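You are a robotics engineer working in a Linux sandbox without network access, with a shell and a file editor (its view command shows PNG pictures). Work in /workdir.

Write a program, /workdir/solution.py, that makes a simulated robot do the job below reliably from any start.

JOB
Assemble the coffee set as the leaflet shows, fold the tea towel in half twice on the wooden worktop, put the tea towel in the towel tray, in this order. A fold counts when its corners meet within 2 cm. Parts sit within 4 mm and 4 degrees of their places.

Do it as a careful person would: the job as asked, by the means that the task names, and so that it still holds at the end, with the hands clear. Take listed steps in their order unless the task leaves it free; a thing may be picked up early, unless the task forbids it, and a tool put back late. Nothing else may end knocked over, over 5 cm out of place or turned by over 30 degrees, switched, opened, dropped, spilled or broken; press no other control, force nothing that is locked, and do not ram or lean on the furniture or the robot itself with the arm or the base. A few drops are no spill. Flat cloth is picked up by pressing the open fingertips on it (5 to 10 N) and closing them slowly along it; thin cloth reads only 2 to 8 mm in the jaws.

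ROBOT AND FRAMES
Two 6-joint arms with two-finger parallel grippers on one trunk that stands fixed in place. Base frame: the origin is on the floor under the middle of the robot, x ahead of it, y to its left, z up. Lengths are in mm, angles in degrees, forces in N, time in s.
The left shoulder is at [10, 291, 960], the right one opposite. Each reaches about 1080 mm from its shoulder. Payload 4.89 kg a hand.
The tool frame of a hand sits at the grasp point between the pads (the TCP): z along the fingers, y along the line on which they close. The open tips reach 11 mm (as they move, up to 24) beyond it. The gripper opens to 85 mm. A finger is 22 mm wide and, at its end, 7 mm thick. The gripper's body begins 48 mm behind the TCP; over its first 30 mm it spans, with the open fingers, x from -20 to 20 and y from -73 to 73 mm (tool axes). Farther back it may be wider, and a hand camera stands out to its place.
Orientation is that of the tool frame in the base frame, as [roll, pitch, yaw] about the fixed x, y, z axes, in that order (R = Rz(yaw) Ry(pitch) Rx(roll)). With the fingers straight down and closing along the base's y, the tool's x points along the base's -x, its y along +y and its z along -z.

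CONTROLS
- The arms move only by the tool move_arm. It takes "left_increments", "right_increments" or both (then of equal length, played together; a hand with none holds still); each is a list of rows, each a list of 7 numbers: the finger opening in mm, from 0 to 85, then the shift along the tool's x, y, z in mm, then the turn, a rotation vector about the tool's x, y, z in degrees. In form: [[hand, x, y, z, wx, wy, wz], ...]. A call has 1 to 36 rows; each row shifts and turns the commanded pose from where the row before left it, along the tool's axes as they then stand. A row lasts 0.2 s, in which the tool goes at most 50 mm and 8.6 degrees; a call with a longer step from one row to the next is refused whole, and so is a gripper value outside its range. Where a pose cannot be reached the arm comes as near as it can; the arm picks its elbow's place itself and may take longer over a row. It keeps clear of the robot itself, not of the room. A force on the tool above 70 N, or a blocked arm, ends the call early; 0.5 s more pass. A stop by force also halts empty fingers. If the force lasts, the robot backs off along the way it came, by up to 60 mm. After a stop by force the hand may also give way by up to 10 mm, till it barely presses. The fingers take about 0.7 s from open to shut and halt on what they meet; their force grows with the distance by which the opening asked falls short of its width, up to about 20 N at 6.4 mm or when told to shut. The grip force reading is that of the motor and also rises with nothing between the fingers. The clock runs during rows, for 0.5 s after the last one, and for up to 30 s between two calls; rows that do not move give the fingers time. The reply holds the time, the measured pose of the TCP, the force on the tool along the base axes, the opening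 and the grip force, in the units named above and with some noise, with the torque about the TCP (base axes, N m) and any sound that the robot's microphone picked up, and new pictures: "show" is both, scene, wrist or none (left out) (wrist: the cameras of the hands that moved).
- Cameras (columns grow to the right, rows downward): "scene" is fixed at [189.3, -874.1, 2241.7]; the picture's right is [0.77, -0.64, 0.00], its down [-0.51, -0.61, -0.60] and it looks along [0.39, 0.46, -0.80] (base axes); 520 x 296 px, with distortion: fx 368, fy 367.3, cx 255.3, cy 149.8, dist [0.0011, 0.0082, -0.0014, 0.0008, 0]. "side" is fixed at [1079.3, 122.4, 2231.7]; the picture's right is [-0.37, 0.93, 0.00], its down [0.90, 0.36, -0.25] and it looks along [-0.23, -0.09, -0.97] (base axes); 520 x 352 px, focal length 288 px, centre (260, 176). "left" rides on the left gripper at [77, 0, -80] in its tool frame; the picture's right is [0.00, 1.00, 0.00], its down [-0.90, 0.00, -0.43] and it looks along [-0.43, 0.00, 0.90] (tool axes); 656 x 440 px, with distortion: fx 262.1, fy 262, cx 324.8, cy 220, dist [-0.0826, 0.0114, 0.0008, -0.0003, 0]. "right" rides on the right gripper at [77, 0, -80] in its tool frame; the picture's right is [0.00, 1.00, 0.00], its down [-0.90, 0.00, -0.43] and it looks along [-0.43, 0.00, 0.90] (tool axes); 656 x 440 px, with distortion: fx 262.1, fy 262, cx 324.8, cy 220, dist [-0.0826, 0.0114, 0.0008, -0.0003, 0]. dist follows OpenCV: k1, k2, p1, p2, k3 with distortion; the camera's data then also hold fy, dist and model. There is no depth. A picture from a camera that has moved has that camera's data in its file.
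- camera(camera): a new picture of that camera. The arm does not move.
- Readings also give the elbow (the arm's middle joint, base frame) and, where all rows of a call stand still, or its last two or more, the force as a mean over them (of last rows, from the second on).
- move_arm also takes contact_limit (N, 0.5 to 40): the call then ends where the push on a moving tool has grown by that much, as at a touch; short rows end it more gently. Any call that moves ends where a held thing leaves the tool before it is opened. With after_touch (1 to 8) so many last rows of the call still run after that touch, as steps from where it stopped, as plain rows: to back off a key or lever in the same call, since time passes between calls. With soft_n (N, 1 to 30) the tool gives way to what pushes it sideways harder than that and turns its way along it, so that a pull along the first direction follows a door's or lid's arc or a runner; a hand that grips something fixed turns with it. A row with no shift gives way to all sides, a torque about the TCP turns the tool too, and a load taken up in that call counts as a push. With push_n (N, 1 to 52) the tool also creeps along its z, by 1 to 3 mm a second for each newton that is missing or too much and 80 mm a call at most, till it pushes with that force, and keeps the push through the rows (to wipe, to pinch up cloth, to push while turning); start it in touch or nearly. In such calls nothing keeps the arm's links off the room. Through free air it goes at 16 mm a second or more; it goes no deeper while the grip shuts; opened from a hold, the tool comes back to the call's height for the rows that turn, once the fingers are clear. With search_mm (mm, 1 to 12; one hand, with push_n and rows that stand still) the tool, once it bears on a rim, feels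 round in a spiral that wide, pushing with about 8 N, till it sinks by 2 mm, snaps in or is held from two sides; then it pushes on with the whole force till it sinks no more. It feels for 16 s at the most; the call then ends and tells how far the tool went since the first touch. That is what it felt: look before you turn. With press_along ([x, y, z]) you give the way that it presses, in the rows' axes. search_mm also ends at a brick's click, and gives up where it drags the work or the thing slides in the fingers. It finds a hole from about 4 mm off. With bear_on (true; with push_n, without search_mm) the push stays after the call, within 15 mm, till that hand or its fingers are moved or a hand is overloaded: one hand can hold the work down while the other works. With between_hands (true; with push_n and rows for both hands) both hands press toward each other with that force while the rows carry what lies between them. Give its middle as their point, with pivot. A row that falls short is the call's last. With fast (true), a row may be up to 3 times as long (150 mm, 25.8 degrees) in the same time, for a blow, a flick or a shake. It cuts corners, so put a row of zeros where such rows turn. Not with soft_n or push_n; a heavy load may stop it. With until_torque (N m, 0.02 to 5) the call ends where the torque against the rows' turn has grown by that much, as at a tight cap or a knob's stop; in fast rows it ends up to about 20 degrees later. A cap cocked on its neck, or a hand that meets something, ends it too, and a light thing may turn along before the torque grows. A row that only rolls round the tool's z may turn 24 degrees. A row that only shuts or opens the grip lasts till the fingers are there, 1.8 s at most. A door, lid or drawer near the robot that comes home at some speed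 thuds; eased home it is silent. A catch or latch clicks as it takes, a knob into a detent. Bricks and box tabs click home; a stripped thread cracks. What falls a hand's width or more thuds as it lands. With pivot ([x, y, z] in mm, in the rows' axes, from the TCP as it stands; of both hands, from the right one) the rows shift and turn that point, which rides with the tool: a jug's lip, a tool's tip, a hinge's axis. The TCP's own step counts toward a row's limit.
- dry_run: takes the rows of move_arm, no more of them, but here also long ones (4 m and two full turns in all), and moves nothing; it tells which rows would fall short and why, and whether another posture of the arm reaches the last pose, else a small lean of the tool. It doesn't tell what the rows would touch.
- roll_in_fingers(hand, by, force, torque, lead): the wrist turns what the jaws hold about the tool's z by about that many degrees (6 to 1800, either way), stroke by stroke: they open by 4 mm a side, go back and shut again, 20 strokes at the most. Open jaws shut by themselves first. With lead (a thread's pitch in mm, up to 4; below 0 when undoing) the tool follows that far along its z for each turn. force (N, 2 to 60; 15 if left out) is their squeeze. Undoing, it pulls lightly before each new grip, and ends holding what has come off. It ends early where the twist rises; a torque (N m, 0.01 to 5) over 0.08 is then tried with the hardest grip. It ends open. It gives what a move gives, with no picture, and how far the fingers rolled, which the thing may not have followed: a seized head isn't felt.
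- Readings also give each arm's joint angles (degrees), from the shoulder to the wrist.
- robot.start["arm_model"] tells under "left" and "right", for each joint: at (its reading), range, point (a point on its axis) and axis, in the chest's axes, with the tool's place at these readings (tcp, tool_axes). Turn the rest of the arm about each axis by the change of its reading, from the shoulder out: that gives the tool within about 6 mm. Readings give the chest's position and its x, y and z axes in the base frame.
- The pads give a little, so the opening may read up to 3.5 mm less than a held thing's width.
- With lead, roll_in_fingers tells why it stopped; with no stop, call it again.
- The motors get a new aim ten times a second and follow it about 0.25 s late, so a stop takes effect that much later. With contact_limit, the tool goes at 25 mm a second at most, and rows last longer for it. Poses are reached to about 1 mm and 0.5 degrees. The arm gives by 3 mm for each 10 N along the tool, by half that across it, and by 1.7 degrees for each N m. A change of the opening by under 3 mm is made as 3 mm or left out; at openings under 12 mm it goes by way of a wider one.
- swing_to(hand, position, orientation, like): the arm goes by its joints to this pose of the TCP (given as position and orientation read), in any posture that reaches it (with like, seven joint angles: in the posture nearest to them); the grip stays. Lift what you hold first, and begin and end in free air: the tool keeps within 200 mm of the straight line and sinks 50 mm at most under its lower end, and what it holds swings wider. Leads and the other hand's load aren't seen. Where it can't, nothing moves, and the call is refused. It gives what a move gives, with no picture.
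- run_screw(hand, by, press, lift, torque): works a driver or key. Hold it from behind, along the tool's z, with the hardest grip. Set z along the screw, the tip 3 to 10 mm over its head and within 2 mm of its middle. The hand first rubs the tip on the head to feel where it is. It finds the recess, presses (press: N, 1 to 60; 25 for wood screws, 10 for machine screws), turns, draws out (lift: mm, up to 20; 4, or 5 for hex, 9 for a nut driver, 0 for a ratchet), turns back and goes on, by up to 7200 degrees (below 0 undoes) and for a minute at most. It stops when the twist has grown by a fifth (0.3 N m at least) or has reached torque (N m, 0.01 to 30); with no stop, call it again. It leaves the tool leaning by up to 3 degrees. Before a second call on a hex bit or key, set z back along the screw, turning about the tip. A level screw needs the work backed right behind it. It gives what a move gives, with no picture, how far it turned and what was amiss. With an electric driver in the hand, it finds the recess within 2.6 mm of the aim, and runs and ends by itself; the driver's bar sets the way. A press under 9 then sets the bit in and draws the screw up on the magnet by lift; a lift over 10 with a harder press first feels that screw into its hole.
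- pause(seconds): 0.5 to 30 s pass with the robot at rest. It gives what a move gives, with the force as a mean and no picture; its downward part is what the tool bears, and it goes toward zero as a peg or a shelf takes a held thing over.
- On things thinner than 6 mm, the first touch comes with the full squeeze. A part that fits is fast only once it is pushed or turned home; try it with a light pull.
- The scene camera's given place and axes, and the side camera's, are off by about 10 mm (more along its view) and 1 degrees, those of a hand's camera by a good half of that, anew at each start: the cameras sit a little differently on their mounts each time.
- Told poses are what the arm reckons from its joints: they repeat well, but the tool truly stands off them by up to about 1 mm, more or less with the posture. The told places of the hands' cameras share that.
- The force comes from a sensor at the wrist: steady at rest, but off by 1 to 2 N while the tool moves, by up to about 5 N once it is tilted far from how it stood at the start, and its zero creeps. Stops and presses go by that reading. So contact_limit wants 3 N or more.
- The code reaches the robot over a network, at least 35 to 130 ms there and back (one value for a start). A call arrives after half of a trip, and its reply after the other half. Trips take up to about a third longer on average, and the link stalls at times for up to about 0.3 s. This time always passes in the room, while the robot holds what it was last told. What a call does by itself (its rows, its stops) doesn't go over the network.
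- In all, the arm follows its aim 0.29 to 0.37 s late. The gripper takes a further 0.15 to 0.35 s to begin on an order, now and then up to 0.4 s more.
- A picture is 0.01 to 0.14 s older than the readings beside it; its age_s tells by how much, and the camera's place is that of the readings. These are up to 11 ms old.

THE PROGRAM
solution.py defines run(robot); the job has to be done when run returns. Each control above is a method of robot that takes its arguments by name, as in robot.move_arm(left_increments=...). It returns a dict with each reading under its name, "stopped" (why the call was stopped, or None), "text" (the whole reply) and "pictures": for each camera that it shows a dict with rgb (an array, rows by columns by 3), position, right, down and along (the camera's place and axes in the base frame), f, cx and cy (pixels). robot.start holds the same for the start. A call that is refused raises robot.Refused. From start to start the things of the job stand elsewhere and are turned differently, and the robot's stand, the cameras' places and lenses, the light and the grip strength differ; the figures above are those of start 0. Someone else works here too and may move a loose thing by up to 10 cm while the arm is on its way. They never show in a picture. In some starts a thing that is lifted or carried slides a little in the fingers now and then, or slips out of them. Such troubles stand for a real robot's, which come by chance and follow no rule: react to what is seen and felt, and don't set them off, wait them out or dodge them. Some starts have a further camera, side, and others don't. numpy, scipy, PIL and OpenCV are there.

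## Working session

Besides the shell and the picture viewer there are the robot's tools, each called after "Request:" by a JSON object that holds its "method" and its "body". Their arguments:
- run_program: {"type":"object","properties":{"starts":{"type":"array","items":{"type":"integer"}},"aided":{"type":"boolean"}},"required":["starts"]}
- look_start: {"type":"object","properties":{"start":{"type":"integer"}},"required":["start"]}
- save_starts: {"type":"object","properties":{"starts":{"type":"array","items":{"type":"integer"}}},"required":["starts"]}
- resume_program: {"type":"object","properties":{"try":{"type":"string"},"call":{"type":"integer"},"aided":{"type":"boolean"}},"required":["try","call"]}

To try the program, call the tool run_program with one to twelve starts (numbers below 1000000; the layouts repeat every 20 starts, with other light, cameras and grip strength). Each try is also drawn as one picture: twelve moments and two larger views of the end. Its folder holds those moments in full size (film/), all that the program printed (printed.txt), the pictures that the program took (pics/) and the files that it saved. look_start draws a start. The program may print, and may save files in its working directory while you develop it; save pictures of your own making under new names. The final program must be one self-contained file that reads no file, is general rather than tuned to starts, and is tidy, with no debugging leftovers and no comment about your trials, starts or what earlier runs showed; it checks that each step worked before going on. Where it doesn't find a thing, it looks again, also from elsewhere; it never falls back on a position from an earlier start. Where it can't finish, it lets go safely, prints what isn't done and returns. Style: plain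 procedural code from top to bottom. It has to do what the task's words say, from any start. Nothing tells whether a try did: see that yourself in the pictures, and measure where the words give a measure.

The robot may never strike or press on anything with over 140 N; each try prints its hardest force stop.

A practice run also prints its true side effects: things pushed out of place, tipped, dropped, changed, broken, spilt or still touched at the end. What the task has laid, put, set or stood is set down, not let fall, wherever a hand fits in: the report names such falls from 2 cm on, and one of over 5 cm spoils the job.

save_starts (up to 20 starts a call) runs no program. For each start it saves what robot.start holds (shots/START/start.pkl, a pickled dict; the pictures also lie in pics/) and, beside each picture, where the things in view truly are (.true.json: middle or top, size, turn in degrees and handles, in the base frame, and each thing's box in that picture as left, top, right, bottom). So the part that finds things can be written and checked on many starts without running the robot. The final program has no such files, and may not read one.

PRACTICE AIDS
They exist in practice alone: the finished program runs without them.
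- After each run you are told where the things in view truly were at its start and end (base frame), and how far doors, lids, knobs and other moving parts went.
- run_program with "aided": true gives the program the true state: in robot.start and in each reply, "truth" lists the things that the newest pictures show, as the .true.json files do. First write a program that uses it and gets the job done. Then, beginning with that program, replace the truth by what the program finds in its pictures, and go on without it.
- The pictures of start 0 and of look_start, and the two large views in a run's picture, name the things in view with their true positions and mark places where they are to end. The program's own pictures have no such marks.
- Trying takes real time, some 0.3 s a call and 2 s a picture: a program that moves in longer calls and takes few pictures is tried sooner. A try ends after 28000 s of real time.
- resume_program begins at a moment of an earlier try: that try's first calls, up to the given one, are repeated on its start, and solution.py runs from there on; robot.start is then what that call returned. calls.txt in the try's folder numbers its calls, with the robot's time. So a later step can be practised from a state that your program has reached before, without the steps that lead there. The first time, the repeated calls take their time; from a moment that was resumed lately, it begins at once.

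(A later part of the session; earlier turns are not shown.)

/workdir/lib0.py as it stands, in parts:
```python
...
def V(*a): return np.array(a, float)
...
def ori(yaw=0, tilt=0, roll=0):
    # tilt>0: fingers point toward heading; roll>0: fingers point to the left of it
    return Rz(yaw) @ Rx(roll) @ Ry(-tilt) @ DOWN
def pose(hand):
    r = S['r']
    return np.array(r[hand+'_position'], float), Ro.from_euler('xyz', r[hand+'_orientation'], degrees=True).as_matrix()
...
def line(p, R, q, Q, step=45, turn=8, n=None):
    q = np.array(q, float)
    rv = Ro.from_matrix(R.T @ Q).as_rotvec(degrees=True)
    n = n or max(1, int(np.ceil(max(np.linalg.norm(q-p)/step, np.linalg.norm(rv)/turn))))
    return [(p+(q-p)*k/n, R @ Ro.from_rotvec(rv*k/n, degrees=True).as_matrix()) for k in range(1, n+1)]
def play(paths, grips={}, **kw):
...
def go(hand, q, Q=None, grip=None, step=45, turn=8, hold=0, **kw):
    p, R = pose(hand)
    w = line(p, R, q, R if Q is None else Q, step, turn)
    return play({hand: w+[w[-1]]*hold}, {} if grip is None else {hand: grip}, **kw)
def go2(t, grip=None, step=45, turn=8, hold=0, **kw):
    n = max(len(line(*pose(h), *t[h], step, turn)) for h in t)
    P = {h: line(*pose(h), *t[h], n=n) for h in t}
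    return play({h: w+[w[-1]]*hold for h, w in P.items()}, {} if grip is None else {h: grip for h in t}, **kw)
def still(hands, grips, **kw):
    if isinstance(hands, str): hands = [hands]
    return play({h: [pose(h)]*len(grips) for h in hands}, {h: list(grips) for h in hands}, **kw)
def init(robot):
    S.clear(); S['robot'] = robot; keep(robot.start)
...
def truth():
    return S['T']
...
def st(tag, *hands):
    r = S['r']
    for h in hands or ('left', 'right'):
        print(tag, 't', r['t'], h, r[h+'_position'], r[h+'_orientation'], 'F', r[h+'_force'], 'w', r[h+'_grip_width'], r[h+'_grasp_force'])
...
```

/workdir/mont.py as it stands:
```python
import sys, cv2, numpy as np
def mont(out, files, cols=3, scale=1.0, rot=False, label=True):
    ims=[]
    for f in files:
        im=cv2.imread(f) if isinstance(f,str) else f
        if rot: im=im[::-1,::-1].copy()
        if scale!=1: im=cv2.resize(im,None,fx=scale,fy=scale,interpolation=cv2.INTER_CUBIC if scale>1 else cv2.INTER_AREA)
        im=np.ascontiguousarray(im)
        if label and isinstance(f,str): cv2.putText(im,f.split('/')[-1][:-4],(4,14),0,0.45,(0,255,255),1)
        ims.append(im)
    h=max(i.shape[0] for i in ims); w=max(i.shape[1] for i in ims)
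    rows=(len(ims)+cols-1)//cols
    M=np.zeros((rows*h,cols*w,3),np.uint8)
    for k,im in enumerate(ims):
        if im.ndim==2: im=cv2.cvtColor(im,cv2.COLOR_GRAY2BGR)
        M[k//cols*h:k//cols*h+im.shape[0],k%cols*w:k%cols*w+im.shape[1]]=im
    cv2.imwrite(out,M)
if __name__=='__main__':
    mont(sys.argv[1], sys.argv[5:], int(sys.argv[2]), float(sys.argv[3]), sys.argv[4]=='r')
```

View /workdir/tmp/a.png

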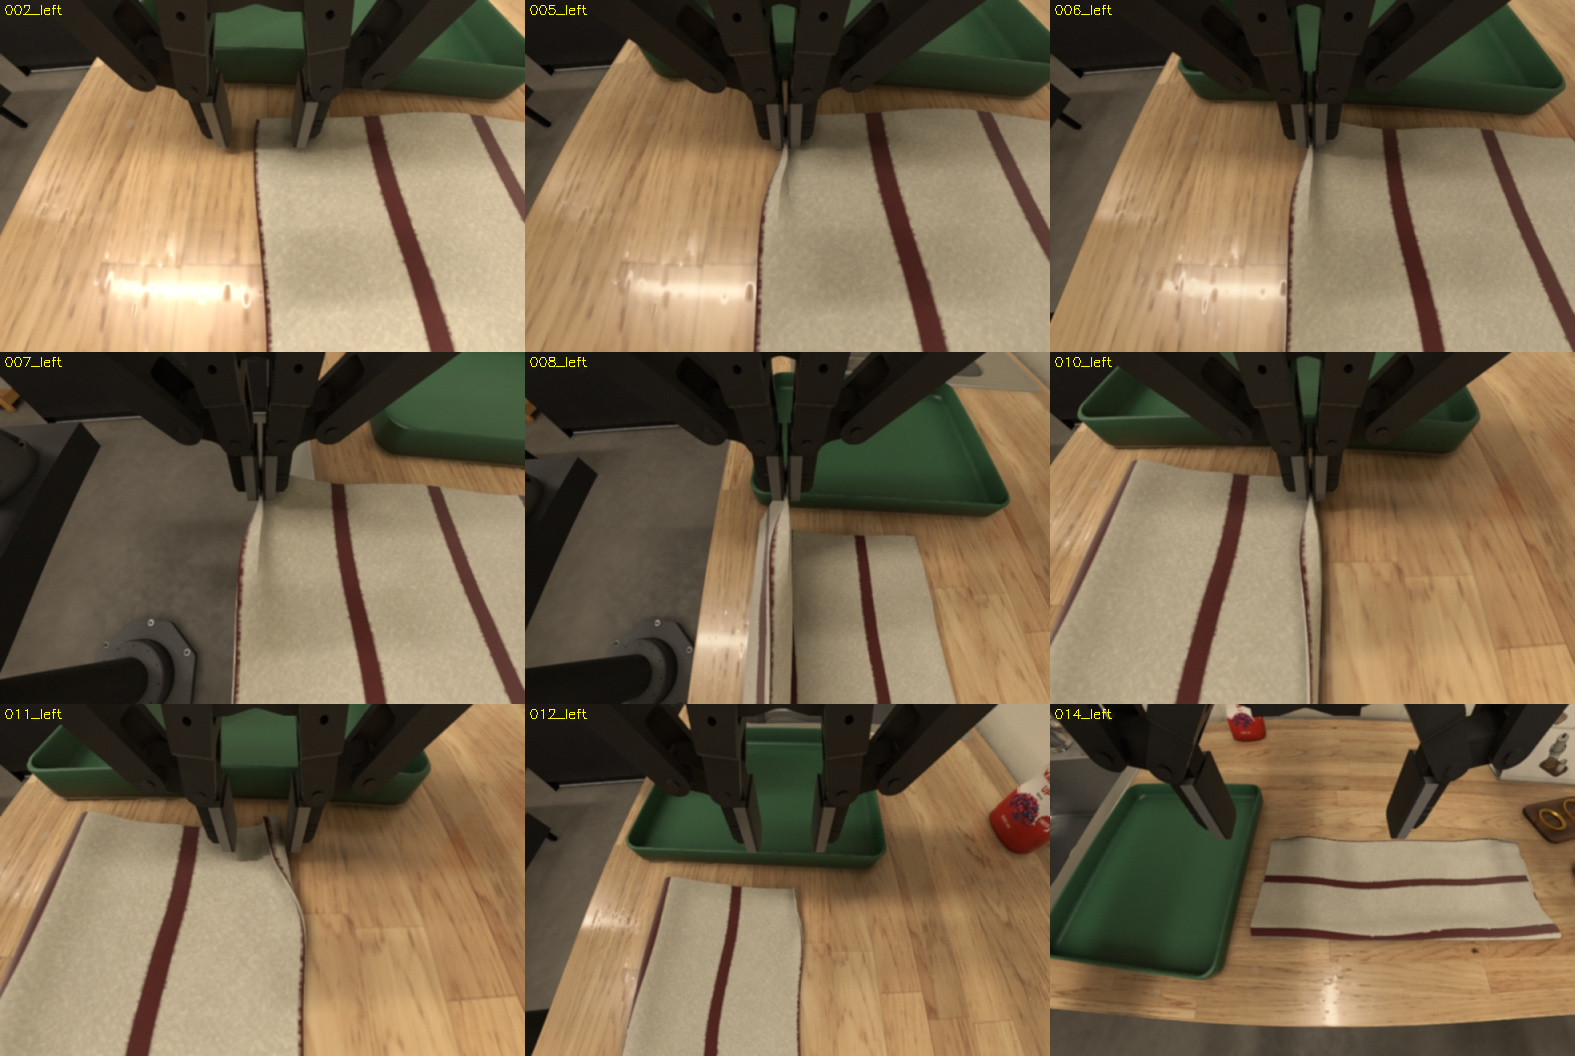

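```bash
cd /workdir; cat >> lib0.py <<'EOF'
import builtins
def print(*a, **k):
    with open('log.txt', 'a') as f: builtins.print(*a, file=f, **k)
def start_no():
    m = re.search(r'start(\d+)', os.getcwd())
    return int(m.group(1)) if m else -1
def towel(tag=''):
    t = truth()['tea towel']
    c = np.array(t['own_corners'])
    print(tag, 'towel', str(c.astype(int).tolist()).replace(', ', ','), 'top', t['top_z'], 'open', t['lies_open'], 'd01 %.0f d32 %.0f d03 %.0f d12 %.0f d02 %.0f d13 %.0f' % tuple(np.linalg.norm(c[a]-c[b]) for a, b in [(0,1),(3,2),(0,3),(1,2),(0,2),(1,3)]))
    return c
def pinch(H, opening, push=7, show='none'):
    still(H, [opening]*3, push_n=push)
    r = still(H, [opening*0.75, opening*0.5, opening*0.27, 0, 0], push_n=push, show=show); st('pinch', *H)
    return r
EOF
cat > body.py <<'EOF'
def run(robot):
    init(robot)
    v = (start_no()//20) % 8
    gx, d2, o2, mode, gx3, d3, o3 = [(75, 24, 40, 'open', 40, 28, 44), (40, 24, 40, 'spine', 75, 30, 50), (75, 32, 50, 'open', 75, 36, 56), (55, 28, 44, 'spine', 75, 40, 60),
        (25, 24, 40, 'open', 25, 28, 44), (55, 20, 36, 'spine', 60, 24, 44), (100, 24, 40, 'open', 55, 24, 40), (55, 40, 30, 'spine', 75, 50, 40)][v]
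    print('variant', v, gx, d2, o2, mode, gx3, d3, o3)
    depth, opening, inset = 22, 36, 16
    c = towel()
    H = ('left', 'right')
    Q = {'left': ori(90), 'right': ori(-90)}
    dx = depth - opening/2
    a = {'right': c[0]+V(dx, inset, 0), 'left': c[3]+V(dx, -inset, 0)}
    go2({h: (a[h]+V(0,0,150), Q[h]) for h in H}, grip=opening)
    go2({h: (a[h]+V(0,0,28), Q[h]) for h in H})
    pinch(H, opening)
    a = {h: pose(h)[0] for h in H}
    play({h: line(a[h], Q[h], a[h]+V(0,0,25), Q[h], 15) + line(a[h]+V(0,0,25), Q[h], a[h]+V(-180,-10,25), Q[h], 25) for h in H}, show='wrist'); c = towel('drag')
    a = {h: pose(h)[0]*V(1,1,0)+V(0,0,911) for h in H}
    b = {'right': c[1]+V(-23, inset, 0), 'left': c[2]+V(-23, -inset, 0)}
    def arc(h, s, hi=105):
        t = np.pi*s
        m = (a[h]+b[h])/2; e = (b[h]-a[h])/2
        return (m - e*np.cos(t) + V(0,0,30+hi*np.sin(t)), Q[h])
    play({h: [arc(h, s) for s in np.linspace(0.1, 0.98, 18)] for h in H})
    still(H, [30])
    go2({h: (pose(h)[0]+V(15,0,100), Q[h]) for h in H}, step=20)
    go2({'left': (V(740,100,1100), ori()), 'right': (V(560,-330,1150), ori())}, grip=o2, show='wrist'); c = towel('fold1')
    h = 'left'; Q = {h: ori()}
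    r_end = (c[0]+c[1])/2; l_end = (c[2]+c[3])/2
    a = {h: V(r_end[0]-gx, r_end[1]+d2-o2/2, 911)}
    go(h, a[h]+V(0,0,120)); go(h, a[h]+V(0,0,31), show='wrist')
    pinch([h], o2, show='wrist'); c = towel('pinch2')
    l_end = (c[2]+c[3])/2
    b = {h: V(l_end[0]-gx, l_end[1]-d2-3, 914)}
    play({h: [arc(h, s, 155) for s in np.linspace(0.03, 0.5, 12)]}, show='both'); towel('top2'); st('top2', h)
    play({h: [arc(h, s, 155) for s in np.linspace(0.54, 0.985, 12)]}, show='wrist'); towel('down2')
    still(h, [34])
    go(h, pose(h)[0]+V(0,15,100), step=20)
    go(h, V(740,200,1080), grip=o3, show='wrist'); c = towel('fold2')
    m = c.mean(0); tray = np.array(truth()['towel tray'].get('top', truth()['towel tray'].get('centre')))
    if mode == 'open':
        p = V(m[0]-gx3, m[1]-d3+o3/2, 911); Q = ori(-90)
    else:
        p = V(m[0]-gx3, m[1]-205+d3-o3/2, 911); Q = ori(90)
    go(h, p+V(0,0,120)); go(h, p+V(0,0,36), show='wrist')
    pinch([h], o3, show='wrist'); c = towel('pinch3')
    p = pose(h)[0]; sg = -1 if mode == 'open' else 1
    go(h, p+V(0,sg*110,200), step=20, show='both'); towel('hang'); st('hang', h)
    Q = ori(90*sg*-1)
    Q = ori(90) if mode == 'open' else ori(-90)
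    go(h, V(tray[0]+90, tray[1], 1160), Q, step=25, turn=6, show='both'); towel('over'); st('over', h)
    go(h, V(tray[0]+90, tray[1], 1125), step=15)
    go(h, V(tray[0]-100+d3, tray[1], 948), step=20, show='both'); towel('laid'); st('laid', h)
    still(h, [40])
    go(h, pose(h)[0]+V(-10,0,100), step=20)
    go(h, V(tray[0], tray[1], 1100), ori(), grip=85, hold=5, show='wrist'); towel('end')
EOF
cat lib0.py body.py > solution.py
```

```text
(no output)
```

Request:
{"method": "run_program", "body": {"starts": [15,35,55,75,95,115,135,155], "aided": true}}

```text
start 15: the program ran to its end; ended at 81 s after 29 calls; force stops 0; side effects: none; picture: runs/005_start15/film.png
truly, at the start (base frame, mm): serving board middle [884.0, -240.0, 916.0], turned 105.0 degrees; tasting glass middle [661.0, -336.0, 945.0], turned 40.0 degrees; filter saucer middle [879.0, -547.0, 919.0], turned -64.0 degrees; filter chamber middle [902.0, -427.0, 936.0], turned -100.0 degrees; filter press middle [779.0, -416.0, 930.0], turned -161.0 degrees; filter lid middle [757.0, -214.0, 923.0], turned 54.0 degrees; milk pot middle [671.0, -425.0, 932.0], turned 17.0 degrees; tea towel middle [870.0, 101.0, 911.0], its own corners [[712.0, -104.0, 911.0], [1013.0, -107.0, 911.0], [1022.0, 296.0, 911.0], [721.0, 298.0, 911.0]], 100% lying open; wooden worktop top [890.0, -9.0, 910.0], turned -90.0 degrees; towel tray top [777.0, 450.0, 914.0], turned -93.0 degrees; towel tray middle [777.0, 450.0, 925.0], turned -93.0 degrees
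truly, at the end (base frame, mm): serving board middle [884.0, -240.0, 916.0], turned 105.0 degrees; tasting glass middle [661.0, -336.0, 945.0], turned 40.0 degrees; filter saucer middle [879.0, -547.0, 919.0], turned -64.0 degrees; filter chamber middle [902.0, -427.0, 936.0], turned -100.0 degrees; filter press middle [779.0, -416.0, 930.0], turned -161.0 degrees; filter lid middle [757.0, -214.0, 923.0], turned 54.0 degrees; milk pot middle [671.0, -425.0, 932.0], turned 17.0 degrees; tea towel middle [778.0, 370.0, 926.0], its own corners [[673.0, 486.0, 926.0], [811.0, 485.0, 931.0], [819.0, 322.0, 911.0], [818.0, 321.0, 922.0]], 30% lying open; wooden worktop top [890.0, -9.0, 910.0], turned -90.0 degrees; towel tray top [777.0, 450.0, 914.0], turned -93.0 degrees; towel tray middle [777.0, 450.0, 925.0], turned -93.0 degrees; washing-up liquid middle [1120.0, 380.0, 1022.0], turned -90.0 degrees
truly, parts that move: top sink unit drawer slides from 0 (shut) to 475 (open) mm: 0 at the start, 0 to 0 on the way, 0 at the end; second sink unit drawer slides from 0 (shut) to 475 (open) mm: 0 at the start, 0 to 0 on the way, 0 at the end

start 35: the program crashed; ended at 40 s after 15 calls; force stops 0; side effects: tea towel is still touched; picture: runs/005_start35/film.png
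truly, at the start (base frame, mm): serving board middle [884.0, -240.0, 916.0], turned 105.0 degrees; tasting glass middle [661.0, -336.0, 945.0], turned 40.0 degrees; filter saucer middle [879.0, -547.0, 919.0], turned -64.0 degrees; filter chamber middle [902.0, -427.0, 936.0], turned -100.0 degrees; filter press middle [779.0, -416.0, 930.0], turned -161.0 degrees; filter lid middle [757.0, -214.0, 923.0], turned 54.0 degrees; milk pot middle [671.0, -425.0, 932.0], turned 17.0 degrees; tea towel middle [870.0, 101.0, 911.0], its own corners [[712.0, -104.0, 911.0], [1013.0, -107.0, 911.0], [1022.0, 296.0, 911.0], [721.0, 298.0, 911.0]], 100% lying open; wooden worktop top [890.0, -9.0, 910.0], turned -90.0 degrees; towel tray top [777.0, 450.0, 914.0], turned -93.0 degrees
truly, at the end (base frame, mm): serving board middle [884.0, -240.0, 916.0], turned 105.0 degrees; tasting glass middle [661.0, -336.0, 945.0], turned 40.0 degrees; filter saucer middle [879.0, -547.0, 919.0], turned -64.0 degrees; filter chamber middle [902.0, -427.0, 936.0], turned -100.0 degrees; filter press middle [779.0, -416.0, 930.0], turned -161.0 degrees; filter lid middle [757.0, -214.0, 923.0], turned 54.0 degrees; milk pot middle [671.0, -425.0, 932.0], turned 17.0 degrees; tea towel middle [754.0, 73.0, 915.0], its own corners [[801.0, -107.0, 964.0], [802.0, -116.0, 949.0], [826.0, 268.0, 911.0], [819.0, 265.0, 923.0]], 50% lying open; wooden worktop top [890.0, -9.0, 910.0], turned -90.0 degrees; towel tray top [777.0, 450.0, 914.0], turned -93.0 degrees; top sink unit drawer middle [822.0, -154.0, 777.0], slid to 0.0 (shut 0.0, open 475.0); second sink unit drawer middle [822.0, -154.0, 633.0], slid to 0.0 (shut 0.0, open 475.0); coffee set leaflet middle [1080.0, -354.0, 1043.0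], turned -90.0 degrees
truly, parts that move: top sink unit drawer slides from 0 (shut) to 475 (open) mm: 0 at the start, 0 to 0 on the way, 0 at the end; second sink unit drawer slides from 0 (shut) to 475 (open) mm: 0 at the start, 0 to 0 on the way, 0 at the end; third sink unit drawer slides from 0 (shut) to 475 (open) mm: 0 at the start, 0 to 0 on the way, 0 at the end
Traceback (most recent call last):
  File "solution.py", line 141, in run
    play({h: [arc(h, s, 155) for s in np.linspace(0.54, 0.985, 12)]}, show='wrist'); towel('down2')
    ~~~~^^^^^^^^^^^^^^^^^^^^^^^^^^^^^^^^^^^^^^^^^^^^^^^^^^^^^^^^^^^^^^^^^^^^^^^^^^^
  File "solution.py", line 52, in play
    r = keep(S['robot'].move_arm(**args, **k))
             ~~~~~~~~~~~~~~~~~~~^^^^^^^^^^^^^
Refused: row 1 steps farther than a row can; nothing moved

start 55: the program ran to its end; ended at 77 s after 29 calls; force stops 0; side effects: none; picture: runs/005_start55/film.png
truly, at the start (base frame, mm): serving board middle [884.0, -240.0, 916.0], turned 105.0 degrees; tasting glass middle [661.0, -336.0, 945.0], turned 40.0 degrees; filter saucer middle [879.0, -547.0, 919.0], turned -64.0 degrees; filter chamber middle [902.0, -427.0, 936.0], turned -100.0 degrees; filter press middle [779.0, -416.0, 930.0], turned -161.0 degrees; filter lid middle [757.0, -214.0, 923.0], turned 54.0 degrees; milk pot middle [671.0, -425.0, 932.0], turned 17.0 degrees; tea towel middle [870.0, 101.0, 911.0], its own corners [[712.0, -104.0, 911.0], [1013.0, -107.0, 911.0], [1022.0, 296.0, 911.0], [721.0, 298.0, 911.0]], 100% lying open; wooden worktop top [890.0, -9.0, 910.0], turned -90.0 degrees; towel tray top [777.0, 450.0, 914.0], turned -93.0 degrees
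truly, at the end (base frame, mm): serving board middle [884.0, -240.0, 916.0], turned 105.0 degrees; tasting glass middle [661.0, -336.0, 945.0], turned 40.0 degrees; filter saucer middle [879.0, -547.0, 919.0], turned -64.0 degrees; filter chamber middle [902.0, -427.0, 936.0], turned -100.0 degrees; filter press middle [779.0, -416.0, 930.0], turned -161.0 degrees; filter lid middle [757.0, -214.0, 923.0], turned 54.0 degrees; milk pot middle [671.0, -425.0, 932.0], turned 17.0 degrees; tea towel middle [788.0, 384.0, 927.0], its own corners [[780.0, 530.0, 915.0], [751.0, 524.0, 936.0], [846.0, 299.0, 911.0], [849.0, 299.0, 922.0]], 30% lying open; wooden worktop top [890.0, -9.0, 910.0], turned -90.0 degrees; towel tray top [777.0, 450.0, 914.0], turned -93.0 degrees; towel tray middle [777.0, 450.0, 925.0], turned -93.0 degrees; washing-up liquid middle [1120.0, 380.0, 1022.0], turned -90.0 degrees
truly, parts that move: top sink unit drawer slides from 0 (shut) to 475 (open) mm: 0 at the start, 0 to 0 on the way, 0 at the end; second sink unit drawer slides from 0 (shut) to 475 (open) mm: 0 at the start, 0 to 0 on the way, 0 at the end

start 75: the program ran to its end; ended at 84 s after 29 calls; force stops 0; side effects: none; picture: runs/005_start75/film.png
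truly, at the start (base frame, mm): serving board middle [884.0, -240.0, 916.0], turned 105.0 degrees; tasting glass middle [661.0, -336.0, 945.0], turned 40.0 degrees; filter saucer middle [879.0, -547.0, 919.0], turned -64.0 degrees; filter chamber middle [902.0, -427.0, 936.0], turned -100.0 degrees; filter press middle [779.0, -416.0, 930.0], turned -161.0 degrees; filter lid middle [757.0, -214.0, 923.0], turned 54.0 degrees; milk pot middle [671.0, -425.0, 932.0], turned 17.0 degrees; tea towel middle [870.0, 101.0, 911.0], its own corners [[712.0, -104.0, 911.0], [1013.0, -107.0, 911.0], [1022.0, 296.0, 911.0], [721.0, 298.0, 911.0]], 100% lying open; wooden worktop top [890.0, -9.0, 910.0], turned -90.0 degrees; towel tray top [777.0, 450.0, 914.0], turned -93.0 degrees
truly, at the end (base frame, mm): serving board middle [884.0, -240.0, 916.0], turned 105.0 degrees; tasting glass middle [661.0, -336.0, 945.0], turned 40.0 degrees; filter saucer middle [879.0, -547.0, 919.0], turned -64.0 degrees; filter chamber middle [902.0, -427.0, 936.0], turned -100.0 degrees; filter press middle [779.0, -416.0, 930.0], turned -161.0 degrees; filter lid middle [757.0, -214.0, 923.0], turned 54.0 degrees; milk pot middle [671.0, -425.0, 932.0], turned 17.0 degrees; tea towel middle [754.0, 173.0, 916.0], its own corners [[795.0, 191.0, 922.0], [776.0, 200.0, 915.0], [825.0, 263.0, 911.0], [820.0, 261.0, 922.0]], 24% lying open; wooden worktop top [890.0, -9.0, 910.0], turned -90.0 degrees; towel tray top [777.0, 450.0, 914.0], turned -93.0 degrees; towel tray middle [777.0, 450.0, 925.0], turned -93.0 degrees; washing-up liquid middle [1120.0, 380.0, 1022.0], turned -90.0 degrees
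truly, parts that move: top sink unit drawer slides from 0 (shut) to 475 (open) mm: 0 at the start, 0 to 0 on the way, 0 at the end; second sink unit drawer slides from 0 (shut) to 475 (open) mm: 0 at the start, 0 to 0 on the way, 0 at the end

start 95: the program crashed; ended at 40 s after 15 calls; force stops 0; side effects: none; picture: runs/005_start95/film.png
truly, at the start (base frame, mm): serving board middle [884.0, -240.0, 916.0], turned 105.0 degrees; tasting glass middle [661.0, -336.0, 945.0], turned 40.0 degrees; filter saucer middle [879.0, -547.0, 919.0], turned -64.0 degrees; filter chamber middle [902.0, -427.0, 936.0], turned -100.0 degrees; filter press middle [779.0, -416.0, 930.0], turned -161.0 degrees; filter lid middle [757.0, -214.0, 923.0], turned 54.0 degrees; milk pot middle [671.0, -425.0, 932.0], turned 17.0 degrees; tea towel middle [870.0, 101.0, 911.0], its own corners [[712.0, -104.0, 911.0], [1013.0, -107.0, 911.0], [1022.0, 296.0, 911.0], [721.0, 298.0, 911.0]], 100% lying open; wooden worktop top [890.0, -9.0, 910.0], turned -90.0 degrees; towel tray top [777.0, 450.0, 914.0], turned -93.0 degrees; towel tray middle [777.0, 450.0, 925.0], turned -93.0 degrees
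truly, at the end (base frame, mm): serving board middle [884.0, -240.0, 916.0], turned 105.0 degrees; tasting glass middle [661.0, -336.0, 945.0], turned 40.0 degrees; filter saucer middle [879.0, -547.0, 919.0], turned -64.0 degrees; filter chamber middle [902.0, -427.0, 936.0], turned -100.0 degrees; filter press middle [779.0, -416.0, 930.0], turned -161.0 degrees; filter lid middle [757.0, -214.0, 923.0], turned 54.0 degrees; milk pot middle [671.0, -425.0, 932.0], turned 17.0 degrees; tea towel middle [751.0, 96.0, 913.0], its own corners [[825.0, -109.0, 920.0], [815.0, -110.0, 911.0], [820.0, 293.0, 911.0], [812.0, 286.0, 927.0]], 51% lying open; wooden worktop top [890.0, -9.0, 910.0], turned -90.0 degrees; towel tray top [777.0, 450.0, 914.0], turned -93.0 degrees; top sink unit drawer middle [822.0, -154.0, 777.0], slid to 0.0 (shut 0.0, open 475.0); second sink unit drawer middle [822.0, -154.0, 633.0], slid to 0.0 (shut 0.0, open 475.0); coffee set leaflet middle [1080.0, -354.0, 1043.0], turned -90.0 degrees
truly, parts that move: top sink unit drawer slides from 0 (shut) to 475 (open) mm: 0 at the start, 0 to 0 on the way, 0 at the end; second sink unit drawer slides from 0 (shut) to 475 (open) mm: 0 at the start, 0 to 0 on the way, 0 at the end
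Traceback (most recent call last):
  File "solution.py", line 141, in run
    play({h: [arc(h, s, 155) for s in np.linspace(0.54, 0.985, 12)]}, show='wrist'); towel('down2')
    ~~~~^^^^^^^^^^^^^^^^^^^^^^^^^^^^^^^^^^^^^^^^^^^^^^^^^^^^^^^^^^^^^^^^^^^^^^^^^^^
  File "solution.py", line 52, in play
    r = keep(S['robot'].move_arm(**args, **k))
             ~~~~~~~~~~~~~~~~~~~^^^^^^^^^^^^^
Refused: row 1 steps farther than a row can; nothing moved

start 115: the program ran to its end; ended at 77 s after 29 calls; force stops 0; side effects: none; picture: runs/005_start115/film.png
truly, at the start (base frame, mm): serving board middle [884.0, -240.0, 916.0], turned 105.0 degrees; tasting glass middle [661.0, -336.0, 945.0], turned 40.0 degrees; filter saucer middle [879.0, -547.0, 919.0], turned -64.0 degrees; filter chamber middle [902.0, -427.0, 936.0], turned -100.0 degrees; filter press middle [779.0, -416.0, 930.0], turned -161.0 degrees; filter lid middle [757.0, -214.0, 923.0], turned 54.0 degrees; milk pot middle [671.0, -425.0, 932.0], turned 17.0 degrees; tea towel middle [870.0, 101.0, 911.0], its own corners [[712.0, -104.0, 911.0], [1013.0, -107.0, 911.0], [1022.0, 296.0, 911.0], [721.0, 298.0, 911.0]], 100% lying open; wooden worktop top [890.0, -9.0, 910.0], turned -90.0 degrees; towel tray top [777.0, 450.0, 914.0], turned -93.0 degrees
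truly, at the end (base frame, mm): serving board middle [884.0, -240.0, 916.0], turned 105.0 degrees; tasting glass middle [661.0, -336.0, 945.0], turned 40.0 degrees; filter saucer middle [879.0, -547.0, 919.0], turned -64.0 degrees; filter chamber middle [902.0, -427.0, 936.0], turned -100.0 degrees; filter press middle [779.0, -416.0, 930.0], turned -161.0 degrees; filter lid middle [757.0, -214.0, 923.0], turned 54.0 degrees; milk pot middle [671.0, -425.0, 932.0], turned 17.0 degrees; tea towel middle [802.0, 244.0, 927.0], its own corners [[843.0, 228.0, 911.0], [847.0, 199.0, 912.0], [825.0, 229.0, 911.0], [822.0, 228.0, 921.0]], 18% lying open; wooden worktop top [890.0, -9.0, 910.0], turned -90.0 degrees; towel tray top [777.0, 450.0, 914.0], turned -93.0 degrees; towel tray middle [777.0, 450.0, 925.0], turned -93.0 degrees; washing-up liquid middle [1120.0, 380.0, 1022.0], turned -90.0 degrees
truly, parts that move: top sink unit drawer slides from 0 (shut) to 475 (open) mm: 0 at the start, 0 to 0 on the way, 0 at the end; second sink unit drawer slides from 0 (shut) to 475 (open) mm: 0 at the start, 0 to 0 on the way, 0 at the end

start 135: the program ran to its end; ended at 82 s after 29 calls; force stops 0; side effects: none; picture: runs/005_start135/film.png
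truly, at the start (base frame, mm): serving board middle [884.0, -240.0, 916.0], turned 105.0 degrees; tasting glass middle [661.0, -336.0, 945.0], turned 40.0 degrees; filter saucer middle [879.0, -547.0, 919.0], turned -64.0 degrees; filter chamber middle [902.0, -427.0, 936.0], turned -100.0 degrees; filter press middle [779.0, -416.0, 930.0], turned -161.0 degrees; filter lid middle [757.0, -214.0, 923.0], turned 54.0 degrees; milk pot middle [671.0, -425.0, 932.0], turned 17.0 degrees; tea towel middle [870.0, 101.0, 911.0], its own corners [[712.0, -104.0, 911.0], [1013.0, -107.0, 911.0], [1022.0, 296.0, 911.0], [721.0, 298.0, 911.0]], 100% lying open; wooden worktop top [890.0, -9.0, 910.0], turned -90.0 degrees; towel tray top [777.0, 450.0, 914.0], turned -93.0 degrees
truly, at the end (base frame, mm): serving board middle [884.0, -240.0, 916.0], turned 105.0 degrees; tasting glass middle [661.0, -336.0, 945.0], turned 40.0 degrees; filter saucer middle [879.0, -547.0, 919.0], turned -64.0 degrees; filter chamber middle [902.0, -427.0, 936.0], turned -100.0 degrees; filter press middle [779.0, -416.0, 930.0], turned -161.0 degrees; filter lid middle [757.0, -214.0, 923.0], turned 54.0 degrees; milk pot middle [671.0, -425.0, 932.0], turned 17.0 degrees; tea towel middle [782.0, 392.0, 929.0], its own corners [[686.0, 516.0, 916.0], [785.0, 409.0, 950.0], [813.0, 322.0, 911.0], [817.0, 321.0, 922.0]], 29% lying open; wooden worktop top [890.0, -9.0, 910.0], turned -90.0 degrees; towel tray top [777.0, 450.0, 914.0], turned -93.0 degrees; towel tray middle [777.0, 450.0, 925.0], turned -93.0 degrees; washing-up liquid middle [1120.0, 380.0, 1022.0], turned -90.0 degrees
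truly, parts that move: top sink unit drawer slides from 0 (shut) to 475 (open) mm: 0 at the start, 0 to 0 on the way, 0 at the end; second sink unit drawer slides from 0 (shut) to 475 (open) mm: 0 at the start, 0 to 0 on the way, 0 at the end

start 155: the program ran to its end; ended at 72 s after 29 calls; force stops 0; side effects: none; picture: runs/005_start155/film.png
truly, at the start (base frame, mm): serving board middle [884.0, -240.0, 916.0], turned 105.0 degrees; tasting glass middle [661.0, -336.0, 945.0], turned 40.0 degrees; filter saucer middle [879.0, -547.0, 919.0], turned -64.0 degrees; filter chamber middle [902.0, -427.0, 936.0], turned -100.0 degrees; filter press middle [779.0, -416.0, 930.0], turned -161.0 degrees; filter lid middle [757.0, -214.0, 923.0], turned 54.0 degrees; milk pot middle [671.0, -425.0, 932.0], turned 17.0 degrees; tea towel middle [870.0, 101.0, 911.0], its own corners [[712.0, -104.0, 911.0], [1013.0, -107.0, 911.0], [1022.0, 296.0, 911.0], [721.0, 298.0, 911.0]], 100% lying open; wooden worktop top [890.0, -9.0, 910.0], turned -90.0 degrees; towel tray top [777.0, 450.0, 914.0], turned -93.0 degrees
truly, at the end (base frame, mm): serving board middle [884.0, -240.0, 916.0], turned 105.0 degrees; tasting glass middle [661.0, -336.0, 945.0], turned 40.0 degrees; filter saucer middle [879.0, -547.0, 919.0], turned -64.0 degrees; filter chamber middle [902.0, -427.0, 936.0], turned -100.0 degrees; filter press middle [779.0, -416.0, 930.0], turned -161.0 degrees; filter lid middle [757.0, -214.0, 923.0], turned 54.0 degrees; milk pot middle [671.0, -425.0, 932.0], turned 17.0 degrees; tea towel middle [749.0, 160.0, 916.0], its own corners [[827.0, 198.0, 925.0], [812.0, 190.0, 916.0], [821.0, 254.0, 911.0], [818.0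, 249.0, 926.0]], 25% lying open; wooden worktop top [890.0, -9.0, 910.0], turned -90.0 degrees; towel tray top [777.0, 450.0, 914.0], turned -93.0 degrees; towel tray middle [777.0, 450.0, 925.0], turned -93.0 degrees; washing-up liquid middle [1120.0, 380.0, 1022.0], turned -90.0 degrees
truly, parts that move: top sink unit drawer slides from 0 (shut) to 475 (open) mm: 0 at the start, 0 to 0 on the way, 0 at the end; second sink unit drawer slides from 0 (shut) to 475 (open) mm: 0 at the start, 0 to 0 on the way, 0 at the end
```

```bash
cd /workdir; for R in $(ls -d runs/005*); do echo $R $(date -r $R/log.txt +%T); grep -E "variant|fold|end|pinch t|stopped" $R/log.txt | sed 's/\[[^[]*\] \[[^[]*\] F \[[^[]*\]//'; done
```

```text
runs/005_start115 00:50:41
variant 5 55 20 36 spine 60 24 44
pinch t 13.3 left  w 2.2 31.0
pinch t 13.3 right  w 2.5 18.1
fold1 towel [[827,-115,920],[815,-116,911],[827,287,911],[822,286,922]] top 925.0 open 0.52 d01 15 d32 12 d03 401 d12 403 d02 402 d13 402
pinch t 39.6 left  w 2.2 7.9
fold2 towel [[793,283,917],[873,124,912],[827,269,911],[823,267,922]] top 941.0 open 0.32 d01 178 d32 12 d03 34 d12 152 d02 37 d13 152
pinch t 58.7 left  w 1.1 33.7
stopped: stopped in row 8 (left hand): the held thing left the tool; the commanded pose is now the measured one
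end towel [[843,228,911],[847,199,912],[825,229,911],[822,228,921]] top 975.0 open 0.18 d01 29 d32 10 d03 23 d12 37 d02 18 d13 39
runs/005_start135 00:52:11
variant 6 100 24 40 open 55 24 40
pinch t 13.6 left  w 2.4 30.0
pinch t 13.6 right  w 2.8 8.0
fold1 towel [[824,-116,920],[815,-117,911],[826,286,911],[820,284,922]] top 925.0 open 0.51 d01 13 d32 13 d03 400 d12 403 d02 402 d13 401
pinch t 39.2 left  w 3.2 3.7
fold2 towel [[763,168,923],[700,80,928],[825,264,911],[820,258,923]] top 940.0 open 0.27 d01 108 d32 14 d03 107 d12 223 d02 115 d13 215
pinch t 62.6 left  w 4.3 9.9
end towel [[686,516,916],[785,409,950],[813,322,911],[817,321,922]] top 960.0 open 0.29 d01 150 d32 12 d03 235 d12 99 d02 232 d13 98
runs/005_start15 00:52:12
variant 0 75 24 40 open 40 28 44
pinch t 14.1 left  w 2.4 15.4
pinch t 14.1 right  w 2.4 16.1
fold1 towel [[824,-108,920],[816,-110,911],[819,293,911],[812,291,922]] top 925.0 open 0.51 d01 12 d32 13 d03 399 d12 403 d02 401 d13 401
pinch t 39.3 left  w 2.4 6.3
fold2 towel [[772,237,921],[792,119,919],[816,270,911],[811,266,922]] top 936.0 open 0.29 d01 120 d32 13 d03 49 d12 153 d02 56 d13 148
pinch t 62.2 left  w 3.6 12.5
end towel [[673,486,926],[811,485,931],[819,322,911],[818,321,922]] top 957.0 open 0.3 d01 138 d32 11 d03 220 d12 164 d02 220 d13 164
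runs/005_start155 00:49:48
variant 7 55 40 30 spine 75 50 40
pinch t 13.3 left  w 2.4 15.8
pinch t 13.3 right  w 2.4 22.6
fold1 towel [[826,-107,920],[815,-110,911],[820,293,911],[815,289,927]] top 927.0 open 0.51 d01 15 d32 17 d03 396 d12 403 d02 400 d13 399
pinch t 34.1 left  w 3.1 28.5
fold2 towel [[827,220,925],[811,213,915],[822,276,911],[819,271,926]] top 947.0 open 0.25 d01 20 d32 16 d03 52 d12 64 d02 58 d13 60
pinch t 53.2 left  w 0.0 32.1
end towel [[827,198,925],[812,190,916],[821,254,911],[818,249,926]] top 947.0 open 0.25 d01 19 d32 16 d03 52 d12 65 d02 58 d13 60
runs/005_start35 00:48:08
variant 1 40 24 40 spine 75 30 50
pinch t 13.4 left  w 2.3 30.0
pinch t 13.4 right  w 2.3 14.2
fold1 towel [[821,-115,920],[815,-115,911],[825,287,911],[818,285,922]] top 925.0 open 0.51 d01 11 d32 13 d03 400 d12 402 d02 402 d13 400
pinch t 39.1 left  w 3.7 5.2
runs/005_start55 00:51:56
variant 2 75 32 50 open 75 36 56
pinch t 12.7 left  w 2.7 10.4
pinch t 12.7 right  w 2.7 9.1
fold1 towel [[827,-115,920],[815,-116,911],[827,286,911],[822,286,921]] top 925.0 open 0.52 d01 15 d32 11 d03 401 d12 402 d02 401 d13 402
pinch t 35.4 left  w 4.1 25.5
fold2 towel [[779,226,964],[768,207,936],[827,259,911],[823,258,922]] top 964.0 open 0.25 d01 36 d32 12 d03 69 d12 83 d02 79 d13 76
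pinch t 58.5 left  w 7.7 5.6
end towel [[780,530,915],[751,524,936],[846,299,911],[849,299,922]] top 962.0 open 0.3 d01 36 d32 11 d03 241 d12 246 d02 240 d13 246
runs/005_start75 00:51:09
variant 3 55 28 44 spine 75 40 60
pinch t 18.6 left  w 2.5 18.5
pinch t 18.6 right  w 2.5 19.5
fold1 towel [[825,-114,920],[814,-115,911],[825,287,911],[819,287,922]] top 925.0 open 0.51 d01 14 d32 13 d03 401 d12 402 d02 401 d13 402
pinch t 44.6 left  w 4.3 12.4
fold2 towel [[795,191,922],[776,200,915],[825,263,911],[820,261,922]] top 951.0 open 0.24 d01 22 d32 12 d03 74 d12 80 d02 79 d13 76
pinch t 63.9 left  w 0.0 28.7
end towel [[795,191,922],[776,200,915],[825,263,911],[820,261,922]] top 951.0 open 0.24 d01 22 d32 12 d03 74 d12 80 d02 79 d13 76
runs/005_start95 00:47:18
variant 4 25 24 40 open 25 28 44
pinch t 18.1 left  w 3.0 14.2
pinch t 18.1 right  w 2.2 17.0
fold1 towel [[825,-109,920],[815,-110,911],[820,293,911],[812,286,927]] top 927.0 open 0.51 d01 13 d32 19 d03 395 d12 403 d02 402 d13 396
pinch t 38.7 left  w 0.0 28.1
```

```bash
cd /workdir; for s in 15 55 155 75; do grep -E "variant|2 " runs/005_start$s/log.txt | grep -v "^pinch t" | cut -c1-150; done; F=""; for s in 15 55 155; do F="$F $(ls runs/005_start$s/pics/*left.png | sed -n 4,8p)"; done; python3 mont.py tmp/a.png 5 0.6 r $F
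```

```text
variant 0 75 24 40 open 40 28 44
 towel [[712,-104,911],[1013,-107,911],[1022,296,911],[721,298,911]] top 913.0 open 1.0 d01 301 d32 301 d03 402 d12 403 d02 506 d13 499
drag towel [[536,-113,934],[817,-110,911],[817,293,911],[545,283,936]] top 942.0 open 0.98 d01 282 d32 273 d03 396 d12 403 d02 494 d13 479
fold1 towel [[824,-108,920],[816,-110,911],[819,293,911],[812,291,922]] top 925.0 open 0.51 d01 12 d32 13 d03 399 d12 403 d02 401 d13 401
pinch2 towel [[811,-131,920],[807,-126,911],[816,270,911],[810,267,922]] top 926.0 open 0.5 d01 11 d32 13 d03 398 d12 396 d02 401 d13 393
top2 towel [[760,100,1016],[805,53,912],[816,270,911],[811,266,922]] top 1075.0 open 0.35 d01 123 d32 13 d03 197 d12 217 d02 208 d13 213
top2 t 42.5 left [741.8, 68.7, 1092.9] [-179.7, 0.0, 179.7] F [0.2, 0.1, -0.1] w 1.9 6.1
down2 towel [[773,237,921],[792,120,920],[816,270,911],[811,266,922]] top 941.0 open 0.29 d01 119 d32 13 d03 48 d12 152 d02 55 d13 147
fold2 towel [[772,237,921],[792,119,919],[816,270,911],[811,266,922]] top 936.0 open 0.29 d01 120 d32 13 d03 49 d12 153 d02 56 d13 148
pinch3 towel [[780,248,925],[795,138,917],[815,284,911],[810,281,922]] top 936.0 open 0.29 d01 111 d32 12 d03 45 d12 147 d02 52 d13 144
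hang towel [[797,134,1123],[799,131,1026],[815,284,911],[810,281,922]] top 1132.0 open 0.26 d01 97 d32 12 d03 249 d12 192 d02 260 d13 183
over towel [[846,477,1146],[877,477,1039],[819,322,911],[818,321,922]] top 1156.0 open 0.21 d01 111 d32 11 d03 274 d12 209 d02 283 d13 204
laid towel [[688,493,934],[812,486,930],[819,322,911],[818,321,922]] top 960.0 open 0.29 d01 124 d32 11 d03 216 d12 165 d02 217 d13 165
end towel [[673,486,926],[811,485,931],[819,322,911],[818,321,922]] top 957.0 open 0.3 d01 138 d32 11 d03 220 d12 164 d02 220 d13 164
variant 2 75 32 50 open 75 36 56
 towel [[712,-104,911],[1013,-107,911],[1022,296,911],[721,298,911]] top 913.0 open 1.0 d01 301 d32 301 d03 402 d12 403 d02 506 d13 499
drag towel [[536,-114,933],[818,-117,911],[826,286,911],[545,284,933]] top 941.0 open 1.0 d01 283 d32 282 d03 398 d12 403 d02 495 d13 486
fold1 towel [[827,-115,920],[815,-116,911],[827,286,911],[822,286,921]] top 925.0 open 0.52 d01 15 d32 11 d03 401 d12 402 d02 401 d13 402
pinch2 towel [[819,-136,932],[808,-138,911],[826,264,911],[821,264,922]] top 932.0 open 0.5 d01 24 d32 12 d03 400 d12 402 d02 401 d13 402
top2 towel [[770,3,1048],[759,16,1047],[827,259,911],[822,258,922]] top 1093.0 open 0.3 d01 17 d32 12 d03 289 d12 287 d02 296 d13 280
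top2 t 38.5 left [748.9, 59.6, 1094.0] [179.8, -0.5, -180.0] F [0.2, 0.0, 0.3] w 4.1 25.7
down2 towel [[794,176,923],[779,184,915],[827,259,911],[823,258,922]] top 962.0 open 0.24 d01 19 d32 12 d03 87 d12 89 d02 90 d13 86
fold2 towel [[779,226,964],[768,207,936],[827,259,911],[823,258,922]] top 964.0 open 0.25 d01 36 d32 12 d03 69 d12 83 d02 79 d13 76
pinch3 towel [[773,190,939],[763,199,915],[824,257,912],[819,256,922]] top 941.0 open 0.23 d01 28 d32 11 d03 82 d12 84 d02 88 d13 80
hang towel [[778,98,1083],[750,106,1089],[825,256,911],[821,255,921]] top 1123.0 open 0.21 d01 30 d32 11 d03 230 d12 245 d02 238 d13 236
over towel [[893,500,1093],[887,456,1109],[846,297,911],[848,297,922]] top 1153.0 open 0.25 d01 47 d32 11 d03 269 d12 257 d02 277 d13 249
laid towel [[776,528,915],[740,525,935],[846,299,911],[849,299,922]] top 965.0 open 0.29 d01 41 d32 11 d03 240 d12 251 d02 239 d13 251
end towel [[780,530,915],[751,524,936],[846,299,911],[849,299,922]] top 962.0 open 0.3 d01 36 d32 11 d03 241 d12 246 d02 240 d13 246
variant 7 55 40 30 spine 75 50 40
 towel [[712,-104,911],[1013,-107,911],[1022,296,911],[721,298,911]] top 913.0 open 1.0 d01 301 d32 301 d03 402 d12 403 d02 506 d13 499
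drag towel [[535,-112,933],[817,-112,911],[819,292,911],[544,284,932]] top 941.0 open 0.99 d01 283 d32 276 d03 396 d12 404 d02 494 d13 481
fold1 towel [[826,-107,920],[815,-110,911],[820,293,911],[815,289,927]] top 927.0 open 0.51 d01 15 d32 17 d03 396 d12 403 d02 400 d13 399
pinch2 towel [[806,-112,936],[804,-108,916],[820,281,911],[816,276,926]] top 936.0 open 0.49 d01 20 d32 16 d03 388 d12 389 d02 394 d13 384
top2 towel [[805,82,1104],[806,55,1071],[822,276,911],[818,271,926]] top 1104.0 open 0.3 d01 43 d32 16 d03 260 d12 273 d02 274 d13 260
top2 t 37.2 left [763.3, 76.2, 1093.2] [179.9, 0.1, 179.8] F [0.3, 0.0, -0.9] w 3.1 28.8
down2 towel [[817,227,950],[811,225,919],[822,276,911],[819,271,926]] top 950.0 open 0.25 d01 32 d32 16 d03 50 d12 53 d02 63 d13 47
fold2 towel [[827,220,925],[811,213,915],[822,276,911],[819,271,926]] top 947.0 open 0.25 d01 20 d32 16 d03 52 d12 64 d02 58 d13 60
pinch3 towel [[827,198,924],[812,189,916],[821,254,911],[818,249,926]] top 947.0 open 0.25 d01 19 d32 16 d03 52 d12 66 d02 58 d13 61
hang towel [[827,198,925],[812,190,916],[821,254,911],[818,249,926]] top 947.0 open 0.25 d01 19 d32 16 d03 52 d12 65 d02 58 d13 60
over towel [[827,198,925],[812,190,916],[821,254,911],[818,249,926]] top 947.0 open 0.25 d01 19 d32 16 d03 52 d12 65 d02 58 d13 60
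over t 60.2 left [859.3, 435.9, 1157.6] [-179.9, 0.2, 94.6] F [0.2, 0.5, -1.2] w 0.0 33.0
laid towel [[827,198,925],[812,190,916],[821,254,911],[818,249,926]] top 947.0 open 0.25 d01 19 d32 16 d03 52 d12 65 d02 58 d13 60
end towel [[827,198,925],[812,190,916],[821,254,911],[818,249,926]] top 947.0 open 0.25 d01 19 d32 16 d03 52 d12 65 d02 58 d13 60
variant 3 55 28 44 spine 75 40 60
 towel [[712,-104,911],[1013,-107,911],[1022,296,911],[721,298,911]] top 913.0 open 1.0 d01 301 d32 301 d03 402 d12 403 d02 506 d13 499
drag towel [[535,-114,934],[816,-116,911],[823,287,911],[544,285,934]] top 942.0 open 0.99 d01 282 d32 280 d03 399 d12 403 d02 494 d13 485
fold1 towel [[825,-114,920],[814,-115,911],[825,287,911],[819,287,922]] top 925.0 open 0.51 d01 14 d32 13 d03 401 d12 402 d02 401 d13 402
pinch2 towel [[817,-133,923],[802,-133,911],[825,266,911],[818,266,922]] top 926.0 open 0.5 d01 19 d32 13 d03 399 d12 400 d02 399 d13 399
top2 towel [[821,42,1082],[785,36,1051],[825,263,911],[819,261,922]] top 1082.0 open 0.31 d01 48 d32 13 d03 271 d12 270 d02 279 d13 262
top2 t 47.7 left [765.1, 63.3, 1093.4] [-179.9, -0.1, 179.9] F [0.2, -1.0, -0.5] w 4.3 11.9
down2 towel [[790,197,926],[778,207,915],[825,263,911],[820,261,922]] top 943.0 open 0.24 d01 19 d32 12 d03 71 d12 73 d02 76 d13 69
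fold2 towel [[795,191,922],[776,200,915],[825,263,911],[820,261,922]] top 951.0 open 0.24 d01 22 d32 12 d03 74 d12 80 d02 79 d13 76
pinch3 towel [[795,191,922],[776,200,915],[825,263,911],[820,261,922]] top 951.0 open 0.24 d01 22 d32 12 d03 74 d12 80 d02 79 d13 76
hang towel [[795,191,922],[776,200,915],[825,263,911],[820,261,922]] top 951.0 open 0.24 d01 22 d32 12 d03 74 d12 80 d02 79 d13 76
over towel [[795,191,922],[776,200,915],[825,263,911],[820,261,922]] top 951.0 open 0.24 d01 22 d32 12 d03 74 d12 80 d02 79 d13 76
laid towel [[795,191,922],[776,200,915],[825,263,911],[820,261,922]] top 951.0 open 0.24 d01 22 d32 12 d03 74 d12 80 d02 79 d13 76
end towel [[795,191,922],[776,200,915],[825,263,911],[820,261,922]] top 951.0 open 0.24 d01 22 d32 12 d03 74 d12 80 d02 79 d13 76
```

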